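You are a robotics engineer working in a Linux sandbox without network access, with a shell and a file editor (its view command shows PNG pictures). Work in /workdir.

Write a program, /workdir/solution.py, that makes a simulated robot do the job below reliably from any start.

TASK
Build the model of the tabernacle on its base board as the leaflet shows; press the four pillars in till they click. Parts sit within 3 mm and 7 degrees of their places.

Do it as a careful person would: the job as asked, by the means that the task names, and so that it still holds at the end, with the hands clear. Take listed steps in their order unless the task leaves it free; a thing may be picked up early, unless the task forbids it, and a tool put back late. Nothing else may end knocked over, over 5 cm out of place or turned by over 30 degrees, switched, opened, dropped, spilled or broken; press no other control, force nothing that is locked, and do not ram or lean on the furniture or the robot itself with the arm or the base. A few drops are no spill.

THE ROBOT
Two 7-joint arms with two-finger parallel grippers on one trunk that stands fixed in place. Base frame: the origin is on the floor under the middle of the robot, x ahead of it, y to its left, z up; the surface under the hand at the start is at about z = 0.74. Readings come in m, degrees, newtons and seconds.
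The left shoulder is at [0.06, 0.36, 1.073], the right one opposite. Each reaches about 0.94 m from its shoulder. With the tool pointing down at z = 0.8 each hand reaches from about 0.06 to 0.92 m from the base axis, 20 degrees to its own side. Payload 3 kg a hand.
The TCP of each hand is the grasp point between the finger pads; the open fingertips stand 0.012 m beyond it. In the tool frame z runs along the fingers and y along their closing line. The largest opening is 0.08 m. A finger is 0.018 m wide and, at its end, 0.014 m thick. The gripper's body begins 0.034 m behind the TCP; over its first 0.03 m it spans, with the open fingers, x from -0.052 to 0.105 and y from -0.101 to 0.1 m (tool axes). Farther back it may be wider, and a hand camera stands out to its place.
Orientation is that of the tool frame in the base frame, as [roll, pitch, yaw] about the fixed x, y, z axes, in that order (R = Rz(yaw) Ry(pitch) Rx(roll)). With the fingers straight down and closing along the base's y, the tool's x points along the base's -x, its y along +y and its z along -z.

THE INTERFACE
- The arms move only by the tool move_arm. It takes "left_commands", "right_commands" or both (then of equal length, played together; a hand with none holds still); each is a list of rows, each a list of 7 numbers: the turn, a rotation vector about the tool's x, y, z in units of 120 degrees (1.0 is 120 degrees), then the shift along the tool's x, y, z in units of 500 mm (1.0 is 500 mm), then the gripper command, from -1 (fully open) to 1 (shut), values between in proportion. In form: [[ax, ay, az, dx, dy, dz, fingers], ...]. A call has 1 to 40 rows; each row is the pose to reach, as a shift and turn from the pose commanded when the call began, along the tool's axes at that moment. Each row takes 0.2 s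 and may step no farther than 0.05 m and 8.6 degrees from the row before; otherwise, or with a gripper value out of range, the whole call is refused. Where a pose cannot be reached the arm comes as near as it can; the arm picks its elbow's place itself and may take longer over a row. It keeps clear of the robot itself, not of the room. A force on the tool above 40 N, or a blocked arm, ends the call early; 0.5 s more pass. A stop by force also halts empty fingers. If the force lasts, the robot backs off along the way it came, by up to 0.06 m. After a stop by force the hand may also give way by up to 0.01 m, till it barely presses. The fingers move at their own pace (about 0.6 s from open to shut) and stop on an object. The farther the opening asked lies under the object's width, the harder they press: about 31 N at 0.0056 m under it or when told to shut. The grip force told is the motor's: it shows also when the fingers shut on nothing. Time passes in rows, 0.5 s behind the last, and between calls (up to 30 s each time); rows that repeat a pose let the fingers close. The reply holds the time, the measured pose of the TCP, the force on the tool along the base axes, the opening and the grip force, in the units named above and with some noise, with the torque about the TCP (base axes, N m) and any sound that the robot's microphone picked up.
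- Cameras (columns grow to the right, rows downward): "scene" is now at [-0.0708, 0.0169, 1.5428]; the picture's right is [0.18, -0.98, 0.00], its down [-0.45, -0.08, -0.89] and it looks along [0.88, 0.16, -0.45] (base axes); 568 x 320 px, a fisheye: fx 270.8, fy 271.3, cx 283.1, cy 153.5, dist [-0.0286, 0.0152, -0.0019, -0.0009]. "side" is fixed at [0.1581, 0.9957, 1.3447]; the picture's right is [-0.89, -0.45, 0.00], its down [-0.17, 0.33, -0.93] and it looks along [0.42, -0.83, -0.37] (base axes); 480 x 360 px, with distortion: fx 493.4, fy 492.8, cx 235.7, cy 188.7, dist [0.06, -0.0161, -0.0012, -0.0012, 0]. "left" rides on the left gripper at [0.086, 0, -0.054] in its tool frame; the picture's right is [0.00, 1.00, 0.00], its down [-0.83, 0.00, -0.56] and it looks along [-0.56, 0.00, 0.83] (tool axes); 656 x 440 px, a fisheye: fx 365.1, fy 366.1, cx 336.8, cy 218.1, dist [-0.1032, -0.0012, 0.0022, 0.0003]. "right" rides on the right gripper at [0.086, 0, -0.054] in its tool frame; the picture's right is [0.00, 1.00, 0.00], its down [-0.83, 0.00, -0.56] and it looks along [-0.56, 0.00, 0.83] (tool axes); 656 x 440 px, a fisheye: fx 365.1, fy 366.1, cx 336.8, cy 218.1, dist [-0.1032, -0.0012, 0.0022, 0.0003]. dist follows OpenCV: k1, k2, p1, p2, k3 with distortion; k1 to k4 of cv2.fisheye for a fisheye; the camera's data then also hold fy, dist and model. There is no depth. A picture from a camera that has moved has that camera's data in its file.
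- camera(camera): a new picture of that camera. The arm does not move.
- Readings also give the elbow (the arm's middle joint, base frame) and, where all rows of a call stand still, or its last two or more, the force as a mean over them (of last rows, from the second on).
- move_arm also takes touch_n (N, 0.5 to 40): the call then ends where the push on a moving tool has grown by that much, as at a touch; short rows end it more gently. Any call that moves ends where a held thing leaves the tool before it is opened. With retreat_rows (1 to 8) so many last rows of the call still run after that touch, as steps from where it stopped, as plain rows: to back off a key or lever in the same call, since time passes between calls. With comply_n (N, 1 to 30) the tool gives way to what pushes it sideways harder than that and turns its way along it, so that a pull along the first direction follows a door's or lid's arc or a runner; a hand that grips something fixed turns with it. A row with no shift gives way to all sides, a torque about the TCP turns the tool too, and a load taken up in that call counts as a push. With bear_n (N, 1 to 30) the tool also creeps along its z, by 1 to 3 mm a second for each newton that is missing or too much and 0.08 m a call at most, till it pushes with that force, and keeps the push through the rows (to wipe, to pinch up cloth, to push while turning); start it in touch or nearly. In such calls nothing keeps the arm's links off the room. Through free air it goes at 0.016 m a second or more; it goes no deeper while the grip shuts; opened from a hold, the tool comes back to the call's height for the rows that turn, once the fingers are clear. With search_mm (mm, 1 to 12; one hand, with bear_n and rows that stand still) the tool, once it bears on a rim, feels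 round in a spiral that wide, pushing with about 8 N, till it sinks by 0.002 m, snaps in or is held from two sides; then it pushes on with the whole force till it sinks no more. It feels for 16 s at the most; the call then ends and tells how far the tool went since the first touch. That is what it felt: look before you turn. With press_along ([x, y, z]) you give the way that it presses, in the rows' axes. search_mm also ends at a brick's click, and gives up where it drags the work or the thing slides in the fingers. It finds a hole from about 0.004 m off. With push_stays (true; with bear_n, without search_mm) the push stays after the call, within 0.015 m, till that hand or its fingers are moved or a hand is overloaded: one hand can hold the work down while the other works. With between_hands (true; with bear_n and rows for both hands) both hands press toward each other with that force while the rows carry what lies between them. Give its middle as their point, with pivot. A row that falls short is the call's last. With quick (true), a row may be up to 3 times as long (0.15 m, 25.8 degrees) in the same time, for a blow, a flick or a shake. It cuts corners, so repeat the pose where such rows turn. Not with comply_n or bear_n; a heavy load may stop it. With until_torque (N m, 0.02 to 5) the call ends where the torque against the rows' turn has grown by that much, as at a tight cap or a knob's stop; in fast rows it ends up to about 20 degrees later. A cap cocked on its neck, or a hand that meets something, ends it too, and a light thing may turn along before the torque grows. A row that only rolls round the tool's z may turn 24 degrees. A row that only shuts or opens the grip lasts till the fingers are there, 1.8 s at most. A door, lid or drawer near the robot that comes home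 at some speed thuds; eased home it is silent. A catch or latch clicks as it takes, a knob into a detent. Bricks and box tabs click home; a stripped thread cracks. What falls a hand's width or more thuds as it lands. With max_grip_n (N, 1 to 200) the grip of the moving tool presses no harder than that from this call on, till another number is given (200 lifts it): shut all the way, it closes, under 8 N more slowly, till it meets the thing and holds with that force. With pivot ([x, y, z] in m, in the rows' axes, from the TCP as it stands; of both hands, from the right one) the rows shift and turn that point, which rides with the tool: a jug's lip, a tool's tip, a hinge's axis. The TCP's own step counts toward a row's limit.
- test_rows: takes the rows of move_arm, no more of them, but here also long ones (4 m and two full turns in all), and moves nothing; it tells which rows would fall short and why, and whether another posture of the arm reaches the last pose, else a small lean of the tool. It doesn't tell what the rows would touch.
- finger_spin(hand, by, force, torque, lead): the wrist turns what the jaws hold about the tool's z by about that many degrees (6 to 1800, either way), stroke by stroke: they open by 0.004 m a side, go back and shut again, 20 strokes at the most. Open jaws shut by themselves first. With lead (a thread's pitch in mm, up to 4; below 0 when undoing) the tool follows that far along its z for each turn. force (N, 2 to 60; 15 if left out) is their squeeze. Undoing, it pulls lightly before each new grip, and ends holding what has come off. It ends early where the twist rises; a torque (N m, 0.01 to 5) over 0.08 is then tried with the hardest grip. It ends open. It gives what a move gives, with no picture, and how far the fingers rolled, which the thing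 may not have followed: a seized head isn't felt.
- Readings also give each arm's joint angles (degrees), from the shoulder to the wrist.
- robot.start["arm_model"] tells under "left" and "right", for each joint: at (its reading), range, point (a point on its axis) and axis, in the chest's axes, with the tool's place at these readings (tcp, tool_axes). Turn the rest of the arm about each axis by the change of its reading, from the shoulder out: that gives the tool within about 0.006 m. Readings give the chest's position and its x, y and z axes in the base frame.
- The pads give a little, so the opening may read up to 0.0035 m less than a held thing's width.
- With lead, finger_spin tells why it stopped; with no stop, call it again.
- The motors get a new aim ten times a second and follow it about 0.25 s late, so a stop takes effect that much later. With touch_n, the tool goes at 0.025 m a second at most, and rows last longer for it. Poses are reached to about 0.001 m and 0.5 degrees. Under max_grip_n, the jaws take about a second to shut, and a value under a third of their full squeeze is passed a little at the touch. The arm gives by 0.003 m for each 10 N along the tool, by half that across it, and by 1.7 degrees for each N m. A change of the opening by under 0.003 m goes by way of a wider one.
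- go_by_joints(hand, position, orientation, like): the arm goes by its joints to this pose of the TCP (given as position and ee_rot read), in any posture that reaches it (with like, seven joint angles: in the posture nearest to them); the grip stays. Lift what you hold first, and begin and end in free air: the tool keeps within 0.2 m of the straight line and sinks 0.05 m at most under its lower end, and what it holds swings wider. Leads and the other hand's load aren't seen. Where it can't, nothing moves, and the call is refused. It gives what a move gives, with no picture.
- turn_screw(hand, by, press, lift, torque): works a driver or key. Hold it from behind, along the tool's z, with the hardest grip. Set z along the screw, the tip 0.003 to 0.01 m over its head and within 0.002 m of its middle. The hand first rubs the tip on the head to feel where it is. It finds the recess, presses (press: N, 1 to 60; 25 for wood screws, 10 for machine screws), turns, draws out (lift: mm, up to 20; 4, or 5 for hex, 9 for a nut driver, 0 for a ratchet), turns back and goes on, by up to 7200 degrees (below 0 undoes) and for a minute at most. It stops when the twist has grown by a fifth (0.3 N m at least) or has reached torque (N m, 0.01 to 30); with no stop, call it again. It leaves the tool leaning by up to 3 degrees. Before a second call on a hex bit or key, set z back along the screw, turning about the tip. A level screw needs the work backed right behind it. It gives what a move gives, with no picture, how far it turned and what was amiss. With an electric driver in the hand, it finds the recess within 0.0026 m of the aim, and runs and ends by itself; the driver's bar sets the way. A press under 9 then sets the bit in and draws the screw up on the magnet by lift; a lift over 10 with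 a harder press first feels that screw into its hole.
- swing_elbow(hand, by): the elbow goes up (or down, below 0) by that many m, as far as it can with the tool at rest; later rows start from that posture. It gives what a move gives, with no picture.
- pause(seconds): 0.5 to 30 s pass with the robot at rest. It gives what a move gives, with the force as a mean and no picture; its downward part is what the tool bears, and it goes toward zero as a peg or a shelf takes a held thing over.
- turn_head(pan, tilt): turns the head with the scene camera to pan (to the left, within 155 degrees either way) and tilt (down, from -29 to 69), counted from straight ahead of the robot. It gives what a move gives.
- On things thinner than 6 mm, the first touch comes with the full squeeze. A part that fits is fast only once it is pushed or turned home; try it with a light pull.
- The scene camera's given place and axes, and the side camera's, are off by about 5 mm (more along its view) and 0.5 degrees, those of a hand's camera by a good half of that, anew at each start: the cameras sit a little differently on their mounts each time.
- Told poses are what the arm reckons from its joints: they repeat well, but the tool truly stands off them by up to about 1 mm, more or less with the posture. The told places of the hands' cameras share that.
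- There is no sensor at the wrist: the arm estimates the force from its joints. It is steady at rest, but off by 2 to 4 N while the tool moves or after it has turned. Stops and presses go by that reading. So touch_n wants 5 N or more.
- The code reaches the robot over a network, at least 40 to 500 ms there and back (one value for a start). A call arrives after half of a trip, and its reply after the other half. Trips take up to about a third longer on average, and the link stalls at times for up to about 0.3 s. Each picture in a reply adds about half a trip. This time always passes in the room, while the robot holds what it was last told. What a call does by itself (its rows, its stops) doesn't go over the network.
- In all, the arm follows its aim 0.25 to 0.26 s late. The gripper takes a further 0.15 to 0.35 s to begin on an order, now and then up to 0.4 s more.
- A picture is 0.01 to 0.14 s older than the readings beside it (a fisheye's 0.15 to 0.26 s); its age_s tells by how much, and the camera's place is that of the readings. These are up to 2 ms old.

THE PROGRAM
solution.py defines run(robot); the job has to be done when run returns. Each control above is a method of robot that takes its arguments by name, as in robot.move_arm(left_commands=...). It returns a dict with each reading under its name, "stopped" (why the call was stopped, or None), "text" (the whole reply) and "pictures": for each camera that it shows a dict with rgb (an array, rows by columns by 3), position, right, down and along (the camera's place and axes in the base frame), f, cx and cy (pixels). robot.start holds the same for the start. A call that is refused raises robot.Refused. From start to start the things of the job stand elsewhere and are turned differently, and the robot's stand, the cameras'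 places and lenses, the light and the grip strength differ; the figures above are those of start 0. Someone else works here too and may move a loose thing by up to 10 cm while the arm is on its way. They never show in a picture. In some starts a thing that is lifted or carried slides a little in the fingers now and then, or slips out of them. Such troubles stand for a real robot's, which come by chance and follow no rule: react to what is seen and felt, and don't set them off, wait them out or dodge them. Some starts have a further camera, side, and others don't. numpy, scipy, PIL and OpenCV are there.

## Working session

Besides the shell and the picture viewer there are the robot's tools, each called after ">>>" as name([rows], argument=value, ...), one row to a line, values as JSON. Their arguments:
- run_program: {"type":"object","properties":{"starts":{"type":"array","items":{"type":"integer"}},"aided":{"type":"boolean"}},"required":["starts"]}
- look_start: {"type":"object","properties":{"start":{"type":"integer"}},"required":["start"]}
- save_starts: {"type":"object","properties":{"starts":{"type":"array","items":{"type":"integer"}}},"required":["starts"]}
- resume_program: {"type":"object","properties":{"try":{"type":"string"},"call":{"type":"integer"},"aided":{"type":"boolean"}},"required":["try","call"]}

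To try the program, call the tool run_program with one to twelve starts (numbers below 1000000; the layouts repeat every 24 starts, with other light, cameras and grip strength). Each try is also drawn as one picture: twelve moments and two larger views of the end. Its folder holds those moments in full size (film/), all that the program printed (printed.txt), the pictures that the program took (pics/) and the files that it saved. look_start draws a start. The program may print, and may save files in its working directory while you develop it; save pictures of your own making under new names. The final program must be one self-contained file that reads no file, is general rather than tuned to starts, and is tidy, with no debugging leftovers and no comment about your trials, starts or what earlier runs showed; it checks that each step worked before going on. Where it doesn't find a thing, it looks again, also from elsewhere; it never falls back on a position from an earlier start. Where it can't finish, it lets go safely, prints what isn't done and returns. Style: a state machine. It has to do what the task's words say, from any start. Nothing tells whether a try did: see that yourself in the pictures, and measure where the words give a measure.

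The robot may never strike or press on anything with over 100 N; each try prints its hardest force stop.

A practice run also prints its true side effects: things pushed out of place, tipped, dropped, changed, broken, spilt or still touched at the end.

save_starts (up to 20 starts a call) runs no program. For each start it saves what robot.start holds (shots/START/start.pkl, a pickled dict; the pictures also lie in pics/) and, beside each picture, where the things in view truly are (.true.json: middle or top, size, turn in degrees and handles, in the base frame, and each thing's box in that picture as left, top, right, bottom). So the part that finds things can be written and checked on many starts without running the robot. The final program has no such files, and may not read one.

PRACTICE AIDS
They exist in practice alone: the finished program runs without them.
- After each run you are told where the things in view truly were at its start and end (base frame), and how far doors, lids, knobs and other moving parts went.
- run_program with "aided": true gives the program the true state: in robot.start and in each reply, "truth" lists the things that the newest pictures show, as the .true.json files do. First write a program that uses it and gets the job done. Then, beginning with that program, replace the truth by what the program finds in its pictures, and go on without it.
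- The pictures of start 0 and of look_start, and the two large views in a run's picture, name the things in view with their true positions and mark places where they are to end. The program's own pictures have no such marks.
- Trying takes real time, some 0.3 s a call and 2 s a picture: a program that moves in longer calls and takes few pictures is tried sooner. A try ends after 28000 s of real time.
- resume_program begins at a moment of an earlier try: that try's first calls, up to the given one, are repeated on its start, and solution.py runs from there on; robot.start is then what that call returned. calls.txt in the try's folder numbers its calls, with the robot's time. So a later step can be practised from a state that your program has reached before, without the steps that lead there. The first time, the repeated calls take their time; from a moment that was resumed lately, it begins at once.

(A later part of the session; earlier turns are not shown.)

```bash
cd /workdir; ls; wc -l src/*.py; cat src/h_builder.py
```

```text
dev
mont.py
pics
runs
shots
solution.py
src
start0
tab.py
up.py
v
   284 src/a_geometry.py
   269 src/b_kit.py
   267 src/c_edges.py
   155 src/d_silhouettes.py
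   245 src/e_scene.py
   181 src/f_arm.py
   404 src/g_planner.py
   468 src/h_builder.py
  2273 total


# ---------------------------------------------------------------- the state machine

FIRM = spread_of((0.8, 0.25, 0.5), (0.3, 0.7, 0.35))
SLIPPED = spread_of((3, 0.3, 3), (0.3, 6, 0.4))
FEELING_ROUND = [(0, 0), (0, 0)] + [(r * np.cos(a), r * np.sin(a)) for r in (0.9, 1.7) for a in np.radians([0, 180, 90, 270])]


def viewpoint(point, distance, elevation, yaw, roll=0):
    """The tool's pose at which its camera looks at the point from that far, that steeply and that way."""
    tool = turn('z', yaw) @ turn('y', elevation - 90 + CAMERA_SLANT) @ turn('x', roll) @ DOWN
    sight = apply(tool @ turn('y', -CAMERA_SLANT), UP)
    return shift(*point - distance * sight - apply(tool, CAMERA_AT)) @ tool


class State(enum.Enum):
    SURVEY = 'survey'
    CALIBRATE = 'calibrate'
    INVENTORY = 'inventory'
    CHOOSE = 'choose'
    SEARCH = 'search'
    APPROACH = 'approach'
    GRASP = 'grasp'
    SLIDE = 'slide'
    CARRY = 'carry'
    ALIGN = 'align'
    INSERT = 'insert'
    PRESS = 'press'
    RELEASE = 'release'
    CHECK = 'check'
    RECOVER = 'recover'
    SECURE = 'secure'
    INSPECT = 'inspect'
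    FINISH = 'finish'


class Builder:
    """Each state is a method that does its step, checks it and returns the next state."""

    def __init__(self, robot):
        self.sounds = []
        self.arms = self.right, self.left = Arm(robot, 'right', self.sounds), Arm(robot, 'left', self.sounds)
        self.scene, self.seats, self.views = Scene(), leaflet_seats(), []
        self.planner = Planner(self.scene, self.arms)
        self.preparations = {4: BOARD, 5: RACK}
        self.move = self.held = self.taken = self.sought = self.worksite = None
        self.attempts = self.troubles = self.setbacks = self.heard = 0

    def run(self):
        state = State.SURVEY
        while state is not State.FINISH and self.setbacks < 25:
            try:
                state = getattr(self, state.value)()
            except Dropped:
                state = self.setback(f'the {self.move.thing.kind.name} left the hand', State.RECOVER)
            except Blocked as reason:
                state = self.setback(f'a move ended early: {reason}', State.RECOVER if self.move else state)
        self.finish()

    def setback(self, what, state):
        print(what)
        self.setbacks += 1
        return state

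    # ---- getting about

    def travel(self, arm, target, load=None):
        """Takes an arm to a pose by a clear way, with the other arm at rest; says whether there is such a way."""
        way = plan_way(arm, target, self.scene.obstacles(), load)
        if way is None:
            return False
        other = self.left if arm is self.right else self.right
        if target is not arm.rest and apart(other.pose, other.rest)[0] > 0.02 and not self.travel(other, other.rest):
            return False
        for pose, joints in way:
            if max(np.divide(apart(arm.pose, pose), (2 * MM, 1))) > 1:
                arm.swing(pose, joints)
        return True

    def look_from(self, arm, tools):
        """A view from the first of the poses that the arm can safely reach, as a list; empty if there is none."""
        hand, obstacles = HAND + finger_boxes(WIDEST), self.scene.obstacles()
        for tool in tools:
            if hand.clearance(tool, obstacles)[0] > 0.012 and self.travel(arm, tool):
                return [arm.look()]
        return []

    def look_down(self, arm, x, y):
        return self.look_from(arm, [viewpoint(np.array([x - back, y, TABLE_TOP]), 0.3, 90, 180) for back in (0, 0.03, 0.06, 0.1)])

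    def look_ahead(self, arm, x, y):
        return self.look_from(arm, [viewpoint(np.array([x, y, TABLE_TOP]), 0.33, 65, 0)])

    def look_round(self, point):
        """Close views of a point from up to three sides."""
        views = []
        for side in (0, 90, -90, 180):
            if len(views) < 3:
                views += self.look_from(self.left if point[1] > 0 else self.right, [
                    viewpoint(point, distance, elevation, side + more)
                    for distance in (0.15, 0.19, 0.24) for elevation in (55, 75) for more in (0, -30, 30)])
        return views

    def hover(self, tool, load=None):
        """The pose over this one from which the hand and its load can leave or arrive sideways."""
        boxes = finger_boxes(self.move.opening) + load if load else Boxes.of([(0, 0, 18, self.move.opening / MM, 0, 12)])
        tools = np.array([shift(z=rise) @ tool for rise in np.arange(0.015, 0.2, 0.005)])
        return tools[np.argmax(boxes.clearance(tools, self.scene.obstacles()) > 0.012)]

    # ---- getting to know the scene

    def survey(self):
        """Looks over the table, each time from a little elsewhere, and finds it, the board and the leaflet."""
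        self.scene = self.planner.scene = scene = Scene()
        self.views = []
        more = 0.025 * (0, 1, -1)[self.setbacks % 3]
        for arm, y in ((self.left, 0.08), (self.right, -0.15), (self.right, -0.36)):
            self.views += self.look_ahead(arm, 0.64 + more, y + more)
        if not scene.find_table(self.views):
            return self.setback('the table is not found', State.SURVEY)
        (front, right), left = scene.low, scene.high[1]
        for arm, x, y in ((self.right, 0.27, right + 0.19), (self.right, 0.15, right + 0.43), (self.left, 0.29, left - 0.06),
                          (self.left, 0.13, left - 0.08)):
            self.views += self.look_down(arm, front + x + more, y + more)
        if not (scene.find_table(self.views) and scene.find_stand(self.views, BOARD) and scene.find_leaflet(self.views)):
            return self.setback('the board or the leaflet is not found', State.SURVEY)
        return State.CALIBRATE

    def calibrate(self):
        """Finds how each camera sits on its hand, from views of the board from many sides."""
        board = self.scene.one(BOARD)
        for arm, aside, doubt, angles in (
                (self.right, -0.02, spread_of((8, 8, 2), (0.1, 0.1, 2)),
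                 ((85, 150, 0), (56, 80, 0), (35, 0, 0), (56, 0, 25), (56, 0, -25), (75, 0, 0), (56, -80, 0))),
                (self.left, 0.1, spread_of((2, 2, 1), (0.1, 0.1, 0.2)),
                 ((85, 150, 0), (50, 60, 0), (35, 0, 0), (56, 0, -25), (75, 0, 0), (56, -80, 0)))):
            point = board.pose[:3, 3] + (-0.015, aside, BOARD_TOP * MM)
            views = [view for view in self.views if view.side == arm.side and np.linalg.norm(view.eye - point) < 0.4]
            for angle in angles:
                views += self.look_from(arm, [viewpoint(point + (-back, 0, 0), distance, *angle)
                                              for back in (0, 0.04, 0.08) for distance in (0.18, 0.2, 0.22, 0.25)])
            mount, pose, quality = calibrate(views, board.body, doubt, [self.scene.table])
            if quality < 0.65:
                return self.setback(f'the {arm.side} camera does not see the board as expected', State.SURVEY)
            arm.mount, board.pose = mount, pose
            for view in self.views:
                view.pose = view.told @ mount if view.side == arm.side else view.pose
        return State.INVENTORY

    def inventory(self):
        """Finds the rack, the holder and the small parts."""
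        scene = self.scene
        scene.find_table(self.views)
        scene.find_leaflet(self.views)
        if not all(scene.find_stand(self.views, kind) for kind in (RACK, HOLDER)):
            return self.setback('the rack or the holder is not found', State.SURVEY)
        scene.things += [Thing(kind, None) for kind in FURNITURE if not scene.all(kind)]
        scene.find_furniture(self.views)
        scene.unknown = Boxes.of([])
        for thing in scene.present():
            thing.home = thing.pose
        return State.CHOOSE

    def search(self):
        """Looks for a thing that is not where it was thought to be: round that place, and then all over the table."""
        scene, (thing, near) = self.scene, self.sought
        if thing.kind not in LOADS:
            thing.pose = thing.host = thing.place = None
        scene.unknown = Boxes.of([(*near[:2] / MM, 260, 260, 0, (scene.top + thing.kind.height) / MM + BOARD_TOP)])
        (front, right), left, views, tried = scene.low, scene.high[1], [], []
        for x, y in (near[:2], (front + 0.1, right + 0.2), (front + 0.1, left - 0.4), (front + 0.1, left - 0.15),
                     (front + 0.3, right + 0.14), (front + 0.25, left - 0.4), (front + 0.3, left - 0.1)):
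            arm, y = self.left if y > 0 else self.right, np.clip(y, right + 0.14, left)
            views += self.look_down(arm, x, y) + self.look_ahead(arm, x, y)
            if views and (self.find_stand(thing, views) if thing.kind in LOADS else self.find_part(thing, views, near, tried)):
                scene.unknown = Boxes.of([])
                return State.CHOOSE
        return self.setback(f'the {thing.kind.name} is not found', State.FINISH)

    def find_stand(self, stand, views):
        """Finds a stand anew. Where someone else has put it is its home from then on."""
        before = stand.pose
        found = self.scene.find_leaflet(views) if stand.kind is LEAFLET else self.scene.find_stand(views, stand.kind)
        stand.home = stand.pose @ inverse(before) @ stand.home
        return found

    def find_part(self, thing, views, near, tried):
        """Looks closely at the places not yet tried where the views show its colours, and where it was last."""
        scene = self.scene
        goals = [goals[0] for goals in self.planner.stand_places(thing)]
        goals += [Goal(seat.spot, scene.one(seat.host)) for seat in self.open_seats() if seat.kind is thing.kind
                  and (seat.host is BOARD or scene.one(seat.host).seat)]
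        for place in scene.strays(scene.evidence(views), thing.kind) + [near]:
            if thing.pose is None and all(np.linalg.norm((place - other)[:2]) > 0.04 for other in tried):
                tried.append(place)
                scene.recognise(self.look_round(np.r_[place[:2], scene.top + 0.02]) or views, thing, place, goals)
        return thing.pose is not None

    def seek(self, thing, near):
        self.move, self.sought = None, (thing, near)
        return State.SEARCH

    # ---- one move of one thing

    def open_seats(self):
        return [seat for seat in self.seats if all(thing.seat is not seat for thing in self.scene.things)]

    def loose_pillars(self):
        """How many of the pillars in the board have been heard to spring out again."""
        seated = sum(pillar.seat is not None for pillar in self.scene.all(PILLAR))
        return seated - self.sounds.count('snap') + self.sounds.count('pop')

    def choose(self):
        """Picks the next move."""
        scene, seats = self.scene, self.open_seats()
        self.move, self.attempts, self.troubles = None, 0, 0
        for thing in scene.things:
            if thing.pose is None:
                return self.seek(thing, scene.one(BOARD).pose[:3, 3])
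        if self.loose_pillars() > 0:
            return State.SECURE
        self.move = self.planner.push_home()
        if self.move or not seats:
            return State.APPROACH if self.move else State.INSPECT
        if seats[0].step in self.preparations:
            self.move = self.planner.draw_near(self.preparations[seats[0].step])
        if not self.move:
            self.preparations.pop(seats[0].step, None)
            moves = (self.planner.next_move(seat) for seat in seats if seat.step == seats[0].step)
            self.move = next(filter(None, moves), None)
        return State.APPROACH if self.move else self.setback(f'no way is found to fit the {seats[0].kind.name}', State.FINISH)

    def approach(self):
        """Goes over the thing and sees that it is still there."""
        scene, move, arm, thing = self.scene, self.move, self.move.arm, self.move.thing
        if not self.travel(arm, self.hover(thing.pose @ move.grip)):
            raise Blocked('no clear way to the thing')
        arm.open(move.opening)
        before, views = thing.pose, [arm.look()]
        if not scene.confirm(views, thing):
            lost = thing if thing.host and scene.refine(views, thing.root) else thing.root
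            return self.setback(f'the {lost.kind.name} is not where it was', self.seek(lost, before[:3, 3]))
        for other in scene.riders(scene.one(RACK)):
            if other.host and other is not thing and np.linalg.norm((other.pose - thing.pose)[:2, 3]) < 0.045:
                scene.refine(views, other)
        (cost,), (opening,) = entry_cost((thing.pose @ move.grip)[None], np.array([move.width]), scene.obstacles([thing]))
        distance, angle = apart(before, thing.pose)
        if distance > 5 * MM or angle > 10 or np.isinf(cost):
            return self.setback(f'the {thing.kind.name} does not stand as it was seen', State.CHOOSE)
        if opening != move.opening:
            move.opening = opening
            arm.open(opening)
        return State.GRASP

    def grasp(self):
        """Lowers the open fingers round the thing, centres them by a close view and shuts them."""
        move, arm, thing = self.move, self.move.arm, self.move.thing
        tool = thing.pose @ move.grip
        rise = thing.pose[:3, 2] if lean_of(thing.pose) < 10 else UP
        arm.move(shift(*(arm.pose - tool)[2, 3] * rise) @ tool, 0.05, None if move.opening > move.width + 6 * MM else np.zeros(3))
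        if arm.feel(tool, speed=0.025) > 2.5 * MM:
            raise Blocked(f'the fingers do not get round the {thing.kind.name}')
        if not self.scene.confirm([arm.look()], thing, 2.5):
            arm.move(self.hover(tool))
            return self.setback(f'the {thing.kind.name} is not between the fingers', self.seek(thing.root, tool[:3, 3]))
        arm.move(thing.pose @ move.grip, 0.02, np.zeros(3))
        if thing.kind not in PUSHED and not arm.shut(move.width if move.goal.host else 0, move.width):
            raise Blocked(f'the grip on the {thing.kind.name} is not as it should be')
        if move.slides:
            return State.SLIDE
        self.held = self.taken = inverse(move.grip)
        thing.pose = thing.host = thing.place = None
        return State.CARRY

    def slide(self):
        """Slides a stand over the table, lets go of it and sees where it has come to."""
        move, arm, stand = self.move, self.move.arm, self.move.thing.root
        start = arm.pose
        try:
            arm.move(shift(*move.way) @ start, 0.012)
        finally:
            self.scene.move(stand, shift(*(arm.pose - start)[:2, 3]) @ stand.pose)
        if move.thing.kind in PUSHED:
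            arm.move(shift(*-0.005 * unit(move.way)) @ arm.pose)
        arm.open(move.width + RELEASE)
        arm.move(self.hover(arm.pose))
        if not self.scene.confirm([arm.look()], stand, 7):
            return self.seek(stand, stand.pose[:3, 3])
        self.preparations = {step: kind for step, kind in self.preparations.items()
                             if kind is not stand.kind or step > min([seat.step for seat in self.open_seats()], default=9)}
        return State.CHOOSE

    def load(self):
        return self.move.thing.kind.boxes.at(self.held)

    def aim(self, above=0.0, aside=(0, 0)):
        """The tool's pose that has the held thing so high over its goal and so many mm beside it."""
        return shift(*np.multiply(aside, MM), above) @ self.move.goal.pose @ inverse(self.held)

    def height(self):
        return (self.move.arm.pose @ self.held - self.move.goal.pose)[2, 3]

    def lead_point(self):
        """The point of the held thing that meets its seat first, in the tool's frame."""
        return apply(self.held, (0, 0, BAR * MM if self.move.thing.kind in CURTAINS else 0))

    def sight_load(self):
        """Looks where the goal's host is and how the thing lies in the hand; it may have slid down in the fingers."""
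        view, kind, host = self.move.arm.look(), self.move.thing.kind, self.move.goal.host
        body = Body(kind.shape, view.tool @ self.held)
        if host and not self.scene.confirm([view], host, 2.5, [body]):
            raise Blocked(f'the {host.kind.name} is not where it was')
        others = self.scene.bodies()
        if kind in WALLS:
            pose, share = by_planks(view, body, others, -4, 18)
            self.held = inverse(view.tool) @ pose if share > 0.5 else self.held
            return
        fit = Fit([view], Body(kind.shape, view.tool @ self.taken), others, FIRM, 1.8, view.tool)
        if fit.quality < 0.7:
            slipped = max((Fit([view], Body(kind.shape, shift(z=-drop * MM) @ view.tool @ self.taken), others, SLIPPED, 3.5, view.tool)
                           for drop in (0, 4, 8, 12)), key=lambda other: other.quality)
            if slipped.quality > fit.quality + 0.12:
                fit, self.taken = slipped, inverse(view.tool) @ slipped.pose
        self.held = inverse(view.tool) @ fit.pose

    def carry(self):
        """Lifts the thing and brings it over its goal."""
        arm = self.move.arm
        arm.move(self.hover(arm.pose, self.load()), 0.06)
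        if not self.travel(arm, self.hover(self.aim(), self.load()), self.load()):
            raise Blocked('no clear way to the goal')
        self.sight_load()
        return State.ALIGN if self.move.goal.host else State.INSERT

    def align(self):
        """Lowers the thing to just over its goal and sets it true there by sight."""
        arm, above = self.move.arm, 3 * MM + self.move.goal.depth
        for _ in range(3):
            arm.move(self.aim(max(above, self.height())), 0.05)
            if self.height() > above + 2 * MM:
                arm.feel(self.aim(above), speed=0.025)
            self.sight_load()
            distance, angle = apart(arm.pose @ self.held, shift(z=above) @ self.move.goal.pose)
            if distance < 2.2 * MM and angle < 2:
                break
        return State.INSERT

    def insert(self):
        """Feels the thing down, and checks by its depth that it has gone in."""
        move, arm, kind = self.move, self.move.arm, self.move.thing.kind
        depth, aside = move.goal.depth, FEELING_ROUND[self.attempts % len(FEELING_ROUND)]
        if move.goal.host:
            arm.move(self.aim(depth + 2.5 * MM, aside), 0.03, self.lead_point())
        else:
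            arm.move(self.aim(self.height()), 0.05)
        self.heard, self.worksite = len(self.sounds), move.goal.pose
        hung = move.goal.seat and kind in CURTAINS
        arm.feel(shift(z=(depth - 2 * MM if hung else -4 * MM) - self.height()) @ arm.pose)
        if kind in WALLS:
            self.sight_load()
        height = self.height() + kind.shape.high[0] * abs((arm.pose @ self.held)[2, 0])
        if move.goal.seat and kind is PILLAR and height < depth - 2.2 * MM:
            return State.PRESS
        if not move.goal.host or height < (depth - 0.8 * MM if hung else 0.45 * depth):
            return State.RELEASE
        self.attempts += 1
        if self.attempts % len(FEELING_ROUND) == 0:
            raise Blocked(f'the {kind.name} does not go in')
        arm.move(shift(z=max(3 * MM, depth + 3 * MM - self.height())) @ arm.pose, 0.02)
        return State.ALIGN

    def press(self):
        """Presses a pillar home till it clicks."""
        arm = self.move.arm
        home = shift(z=-10 * MM) @ arm.pose
        for force in (12, 18, 26):
            if self.sounds[self.heard:][-1:] == ['snap']:
                break
            arm.feel(home, force)
        if self.sounds[self.heard:][-1:] == ['snap']:
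            return State.RELEASE
        self.attempts += 1
        arm.move(self.aim(self.move.goal.depth + 3 * MM), 0.02)
        return self.setback('the pillar has not clicked', State.ALIGN)

    def release(self):
        move, arm, thing = self.move, self.move.arm, self.move.thing
        arm.open(move.width + RELEASE)
        thing.pose, thing.host, self.held = move.goal.pose, move.goal.host, None
        arm.move(self.hover(arm.pose), 0.05)
        return State.CHECK

    def check(self):
        """Sees that the thing has stayed where it was put."""
        goal, thing, views = self.move.goal, self.move.thing, [self.move.arm.look()]
        if goal.seat and self.scene.confirm(views, goal.host, 2.5) and self.scene.sits(views, thing, goal.pose):
            thing.pose, thing.place = goal.pose, goal
            return State.CHOOSE
        if not self.scene.confirm(views, thing):
            return self.setback(f'the {thing.kind.name} is not where it was put', self.seek(thing, thing.pose[:3, 3]))
        thing.detours += not goal.seat
        return self.setback(f'the {thing.kind.name} does not sit right', State.CHOOSE) if goal.seat else State.CHOOSE

    def recover(self):
        """After a move that went wrong: tries it again, puts away what is held, or rises and looks for the thing."""
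        move, arm, thing = self.move, self.move.arm, self.move.thing
        thing.failed_grips.append(move.grip)
        self.troubles += 1
        if self.held is not None and arm.width:
            if self.troubles > 1:
                move.goal = self.planner.refuge(move)
            return State.CARRY if move.goal and self.troubles < 5 else State.FINISH
        near, self.held = arm.pose[:3, 3], None
        arm.open(max(arm.opening, move.opening))
        arm.step(shift(z=0.06) @ arm.pose)
        return self.seek(thing if thing.pose is None else thing.root, near)

    def poke(self, point, force):
        """Presses straight down on a point with one shut fingertip."""
        arm, tool = self.planner.fingertip_over(point + 4 * MM * UP)
        if not arm or not self.travel(arm, shift(z=0.02) @ tool):
            raise Blocked('no clear way to press')
        arm.open(0.0)
        arm.move(tool, 0.05, np.zeros(3))
        start = arm.pose
        arm.step(shift(z=-10 * MM) @ start, 0.008, touch_n=force)
        arm.move(shift(z=0.02) @ start, 0.03)

    def secure(self):
        """Presses the pillars by their pins, from the last place of work on, till those that sprang out have clicked again."""
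        pillars = sorted((pillar for pillar in self.scene.all(PILLAR) if pillar.seat),
                         key=lambda pillar: apart(pillar.pose, self.worksite)[0])
        for force, pillar in itertools.product((6, 9, 13), pillars):
            if self.loose_pillars() > 0:
                self.poke(apply(pillar.pose, (0, 0, PIN_TIP * MM)), force)
        if self.loose_pillars() > 0:
            self.sounds += ['snap'] * self.loose_pillars()
            return self.setback('a pillar has not clicked again', State.CHOOSE)
        return State.CHOOSE

    def inspect(self):
        """Looks the finished model over from above."""
        scene, board, views = self.scene, self.scene.one(BOARD), []
        for u in (-0.11, 0.0, 0.11):
            x, y, _ = apply(board.pose, (u, 0, 0))
            views += self.look_from(self.right, [viewpoint(np.array([x, y, scene.top]), 0.26, elevation, 0) for elevation in (85, 75, 65)])
        scene.confirm(views, board)
        for thing in scene.things:
            if thing.place and not scene.sits(views, thing, thing.place.pose):
                return self.setback(f'the {thing.kind.name} is not seen in its seat', self.seek(thing, thing.pose[:3, 3]))
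        return State.FINISH

    def finish(self):
        """Sets down what is still held, takes the hands away and tells what is not done."""
        for arm in self.arms:
            with contextlib.suppress(Blocked, Dropped):
                if arm.width:
                    arm.feel(shift(z=self.scene.top - arm.pose[2, 3]) @ arm.pose, speed=0.025)
                    arm.open(arm.width + RELEASE)
                    arm.move(shift(z=0.08) @ arm.pose)
                self.travel(arm, arm.rest)
        if self.open_seats():
            print('not done:', ', '.join(seat.kind.name for seat in self.open_seats()))


def run(robot):
    Builder(robot).run()
```

```bash
cd /workdir; cat src/f_arm.py
```

```text
# ---------------------------------------------------------------- the arms

class Kinematics:
    """Where an arm's links are at given joint angles (in radians), and the angles that reach a pose."""

    SEEDS = np.radians([[swing, 35, twist - 0.8 * swing, 110, 0, 40, roll]
                        for swing in (-10, 15, 40, 60) for twist in (0, 20) for roll in (-160, -90, 0, 80)])
    RADII = np.array([65, 65, 70, 70, 70, 60, 60]) * MM

    def __init__(self, start, side):
        model, chest = start['arm_model'][side], np.array(start['chest position'])
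        self.at, self.limits = np.radians(model['at']), np.radians(model['range']) + (0.06, -0.06)
        self.points, self.axes = np.array(model['point']) + chest, unit(np.array(model['axis']))
        self.crosses = [np.cross(np.eye(3), axis) for axis in self.axes]
        self.tool = shift(*model['tcp'] + chest)
        self.tool[:3, :3] = Rotation.from_matrix(np.transpose(model['tool_axes'])).as_matrix()
        self.inward = 1 if side == 'right' else -1

    def forward(self, joints):
        """For rows of joint angles: the tool's poses, and the joints' points and axes."""
        poses, points, axes = np.tile(np.eye(4), (len(joints), 1, 1)), [], []
        for point, axis, cross, angle in zip(self.points, self.axes, self.crosses, (joints - self.at).T[..., None, None]):
            points.append(poses[:, :3, :3] @ point + poses[:, :3, 3])
            axes.append(poses[:, :3, :3] @ axis)
            poses[:, :3, :3] = poses[:, :3, :3] @ (np.eye(3) + np.sin(angle) * cross + (1 - np.cos(angle)) * (cross @ cross))
            poses[:, :3, 3] = points[-1] - poses[:, :3, :3] @ point
        return poses @ self.tool, np.stack(points, 1), np.stack(axes, 1)

    def solve(self, target, joints, any_roll=False):
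        """Those solutions for the pose that are found from these rows of joint angles.

        With any_roll, the last joint stops at its limit where the pose asks for more.
        """
        limits = np.r_[self.limits[:6], [(-np.inf, np.inf)]] if any_roll else self.limits
        for _ in range(30):
            poses, points, axes = self.forward(joints)
            twist = Rotation.from_matrix(target[:3, :3] @ poses[:, :3, :3].transpose(0, 2, 1)).as_rotvec()
            errors = np.c_[target[:3, 3] - poses[:, :3, 3], 0.3 * twist]
            reached = np.linalg.norm(errors, axis=1) < 0.3 * MM
            if reached.all():
                break
            slopes = np.concatenate([np.cross(axes, poses[:, None, :3, 3] - points), 0.3 * axes], 2)
            steps = (slopes @ np.linalg.solve(slopes.transpose(0, 2, 1) @ slopes + 2e-4 * np.eye(6), errors[..., None]))[..., 0]
            joints = np.clip(joints + steps / np.maximum(1, np.abs(steps).max(1, keepdims=True) / 0.4), *limits.T)
        return np.clip(joints[reached], *self.limits.T)

    def clearance(self, joints, obstacles):
        """For rows of joint angles, how far the links from the elbow to the wrist stay from the obstacles."""
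        _, points, axes = self.forward(joints)
        elbow, wrist = points[:, 3], points[:, 4]
        balls = [elbow + 0.055 * axes[:, 3], elbow - 0.055 * axes[:, 3]] + [elbow + k * (wrist - elbow) for k in (0.25, 0.5, 0.75)]
        balls += [wrist, wrist + 0.15 * (elbow - wrist) + 0.075 * self.inward * axes[:, 5]]
        return (obstacles.distance(np.stack(balls, 1)) - self.RADII).min(1)

    def posture(self, target, obstacles, near=None):
        """A plain posture for the pose that keeps off the obstacles and the joints' limits, or None."""
        joints = self.solve(target, self.SEEDS if near is None else np.r_[self.SEEDS, near[None]])
        if not len(joints):
            return None
        room = self.clearance(joints, obstacles)
        slack = np.minimum(joints - self.limits[:, 0], self.limits[:, 1] - joints).min(1)
        cost = 0.3 * np.abs(joints[:, 4]) + 0.2 * np.abs(joints[:, 2]) + 15 * (0.08 - room).clip(0) + 3 * (0.15 - slack).clip(0)
        cost += 0 if near is None else 0.1 * np.abs(joints - near).sum(1)
        best = np.argmin(cost + 100 * (room < 0.012))
        return joints[best] if room[best] >= 0.012 else None

    def stretch(self, tools):
        """About how far the wrist is from the shoulder at these tool poses; 0.719 m is the most there is."""
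        along = tools[..., :3, 2]
        sight = tools[..., :3, 3] - 0.207 * along - self.points[0]
        ahead = np.sum(sight * along, -1)
        return np.hypot(ahead, np.sqrt(np.sum(sight ** 2, -1) - ahead ** 2) - 0.088)

    def roll(self, tools):
        """About how far the last joint is from the middle of its range at these tool poses, in degrees."""
        along = tools[..., :3, 2]
        across = np.cross(UP, tools[..., :3, 3] - 0.207 * along - self.points[0])
        angle = np.arctan2(np.sum(across * tools[..., :3, 0], -1), np.sum(across * tools[..., :3, 1], -1))
        return (np.degrees(self.inward * angle - self.limits[6].mean()) + 180) % 360 - 180


class Dropped(Exception):
    """What the hand held has left it."""


class Blocked(Exception):
    """A move could not be made as planned."""


class Arm:
    """One arm with its hand and camera.

    While it holds a thing, width is that thing's width between the pads. Snaps and pops are added to the list of sounds.
    """

    def __init__(self, robot, side, sounds):
        self.robot, self.side, self.kinematics = robot, side, Kinematics(robot.start, side)
        self.mount, self.balances = np.eye(4), []
        self.opening, self.width, self.sounds = WIDEST, None, sounds
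        self.rest = shift(0.40, -0.35 * self.kinematics.inward, 1.07) @ DOWN
        self.read(robot.start)

    def read(self, reply):
        self.pose = shift(*reply[f'{self.side}_position'])
        self.pose[:3, :3] = Rotation.from_euler('xyz', reply[f'{self.side}_ee_rot'], degrees=True).as_matrix()
        self.joints = np.radians(reply[f'{self.side}_joint angles'])
        self.gap, self.force = reply[f'{self.side}_finger_gap'], np.array(reply[f'{self.side}_ft_force'])
        self.stopped = reply.get('stopped')
        heard = ' '.join(line for line in reply.get('text', '').splitlines() if line.startswith('heard'))
        self.sounds += re.findall('snap|pop', heard.replace('click', 'snap'))
        if self.width and ('left the tool' in (self.stopped or '') or self.gap < 0.3 * self.width):
            self.width = None
            raise Dropped

    def send(self, sixes, **options):
        rows = [[*map(float, six[3:] / 120), *map(float, six[:3] / 0.5), 1 - 2 * self.opening / WIDEST] for six in sixes]
        self.read(self.robot.move_arm(**{f'{self.side}_commands': rows}, **options))

    def step(self, target, speed=0.1, **options):
        """One straight move toward the pose at a speed in m/s, eased unless it feels its way; says whether it ran to its end."""
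        six = six_of(inverse(self.pose) @ target)
        count = int(min(38, max(np.linalg.norm(six[:3]) / (0.2 * speed), np.linalg.norm(six[3:]) / 5))) + 1
        parts = np.minimum(1, np.arange(1, count + 2) / count)
        self.send(np.outer(parts if options else parts ** 2 * (3 - 2 * parts), six), **options)
        return not self.stopped

    def move(self, target, speed=0.1, point=None):
        """Goes straight to the pose. The arm stands in steps of 1 mm; it tries for the best one for a point of the tool."""
        for within in (2, 2, 2) if point is None else (0.35, 0.5, 0.6, 0.7, 0.8):
            if not self.step(target, speed):
                raise Blocked(self.stopped)
            miss = (self.pose - target)[:3] @ np.r_[np.zeros(3) if point is None else point, 1] / MM
            if max(np.hypot(*miss[:2]), abs(miss[2]) - 0.5, apart(self.pose, target)[1] - 0.5) < within:
                return
        if np.linalg.norm(miss) > 3:
            raise Blocked('the pose is out of reach')

    def feel(self, target, force=7.0, speed=0.012):
        """Goes straight toward the pose till it is there or something is firmly in the way; tells how far short it is."""
        for _ in range(8):
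            before = self.pose
            if not self.step(target, speed, touch_n=force) and 'blocked' in self.stopped:
                raise Blocked(self.stopped)
            if not self.stopped or apart(before, self.pose)[0] < 0.5 * MM:
                break
        return apart(self.pose, target)[0]

    def swing(self, target, joints, splits=2):
        """Turns the joints evenly to a posture; where the robot refuses, it goes there in halves."""
        angles = Rotation.from_matrix(target[:3, :3]).as_euler('xyz', degrees=True)
        try:
            self.read(self.robot.go_by_joints(hand=self.side, position=target[:3, 3].tolist(), orientation=angles.tolist(),
                                              like=np.degrees(joints).tolist()))
        except self.robot.Refused as refusal:
            if not splits:
                raise Blocked(str(refusal))
            half = (self.joints + joints) / 2
            self.swing(self.kinematics.forward(half[None])[0][0], half, splits - 1)
            self.swing(target, joints, splits - 1)
        if self.stopped:
            raise Blocked(self.stopped)

    def open(self, gap):
        self.opening, self.width = min(gap, WIDEST), None
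        self.send([np.zeros(6)] * 3)

    def shut(self, least, most):
        """Closes on a thing, and says whether one of a width in this range is held."""
        self.opening = 0.0
        self.send([np.zeros(6)] * 4)
        self.width = self.gap if max(least - 3 * MM, 1.5 * MM) < self.gap < most + 2 * MM else None
        return self.width is not None

    def look(self):
        self.read(self.robot.pause(seconds=0.5))
        picture = self.robot.camera(camera=self.side)['pictures'][self.side]
        gains = balance_of(View(self.side, picture, self.pose, self.gap, self.mount, 1)) if len(self.balances) < 5 else None
        self.balances += [] if gains is None else [gains]
        return View(self.side, picture, self.pose, self.gap, self.mount, np.median(self.balances or [np.ones(3)], 0))
```

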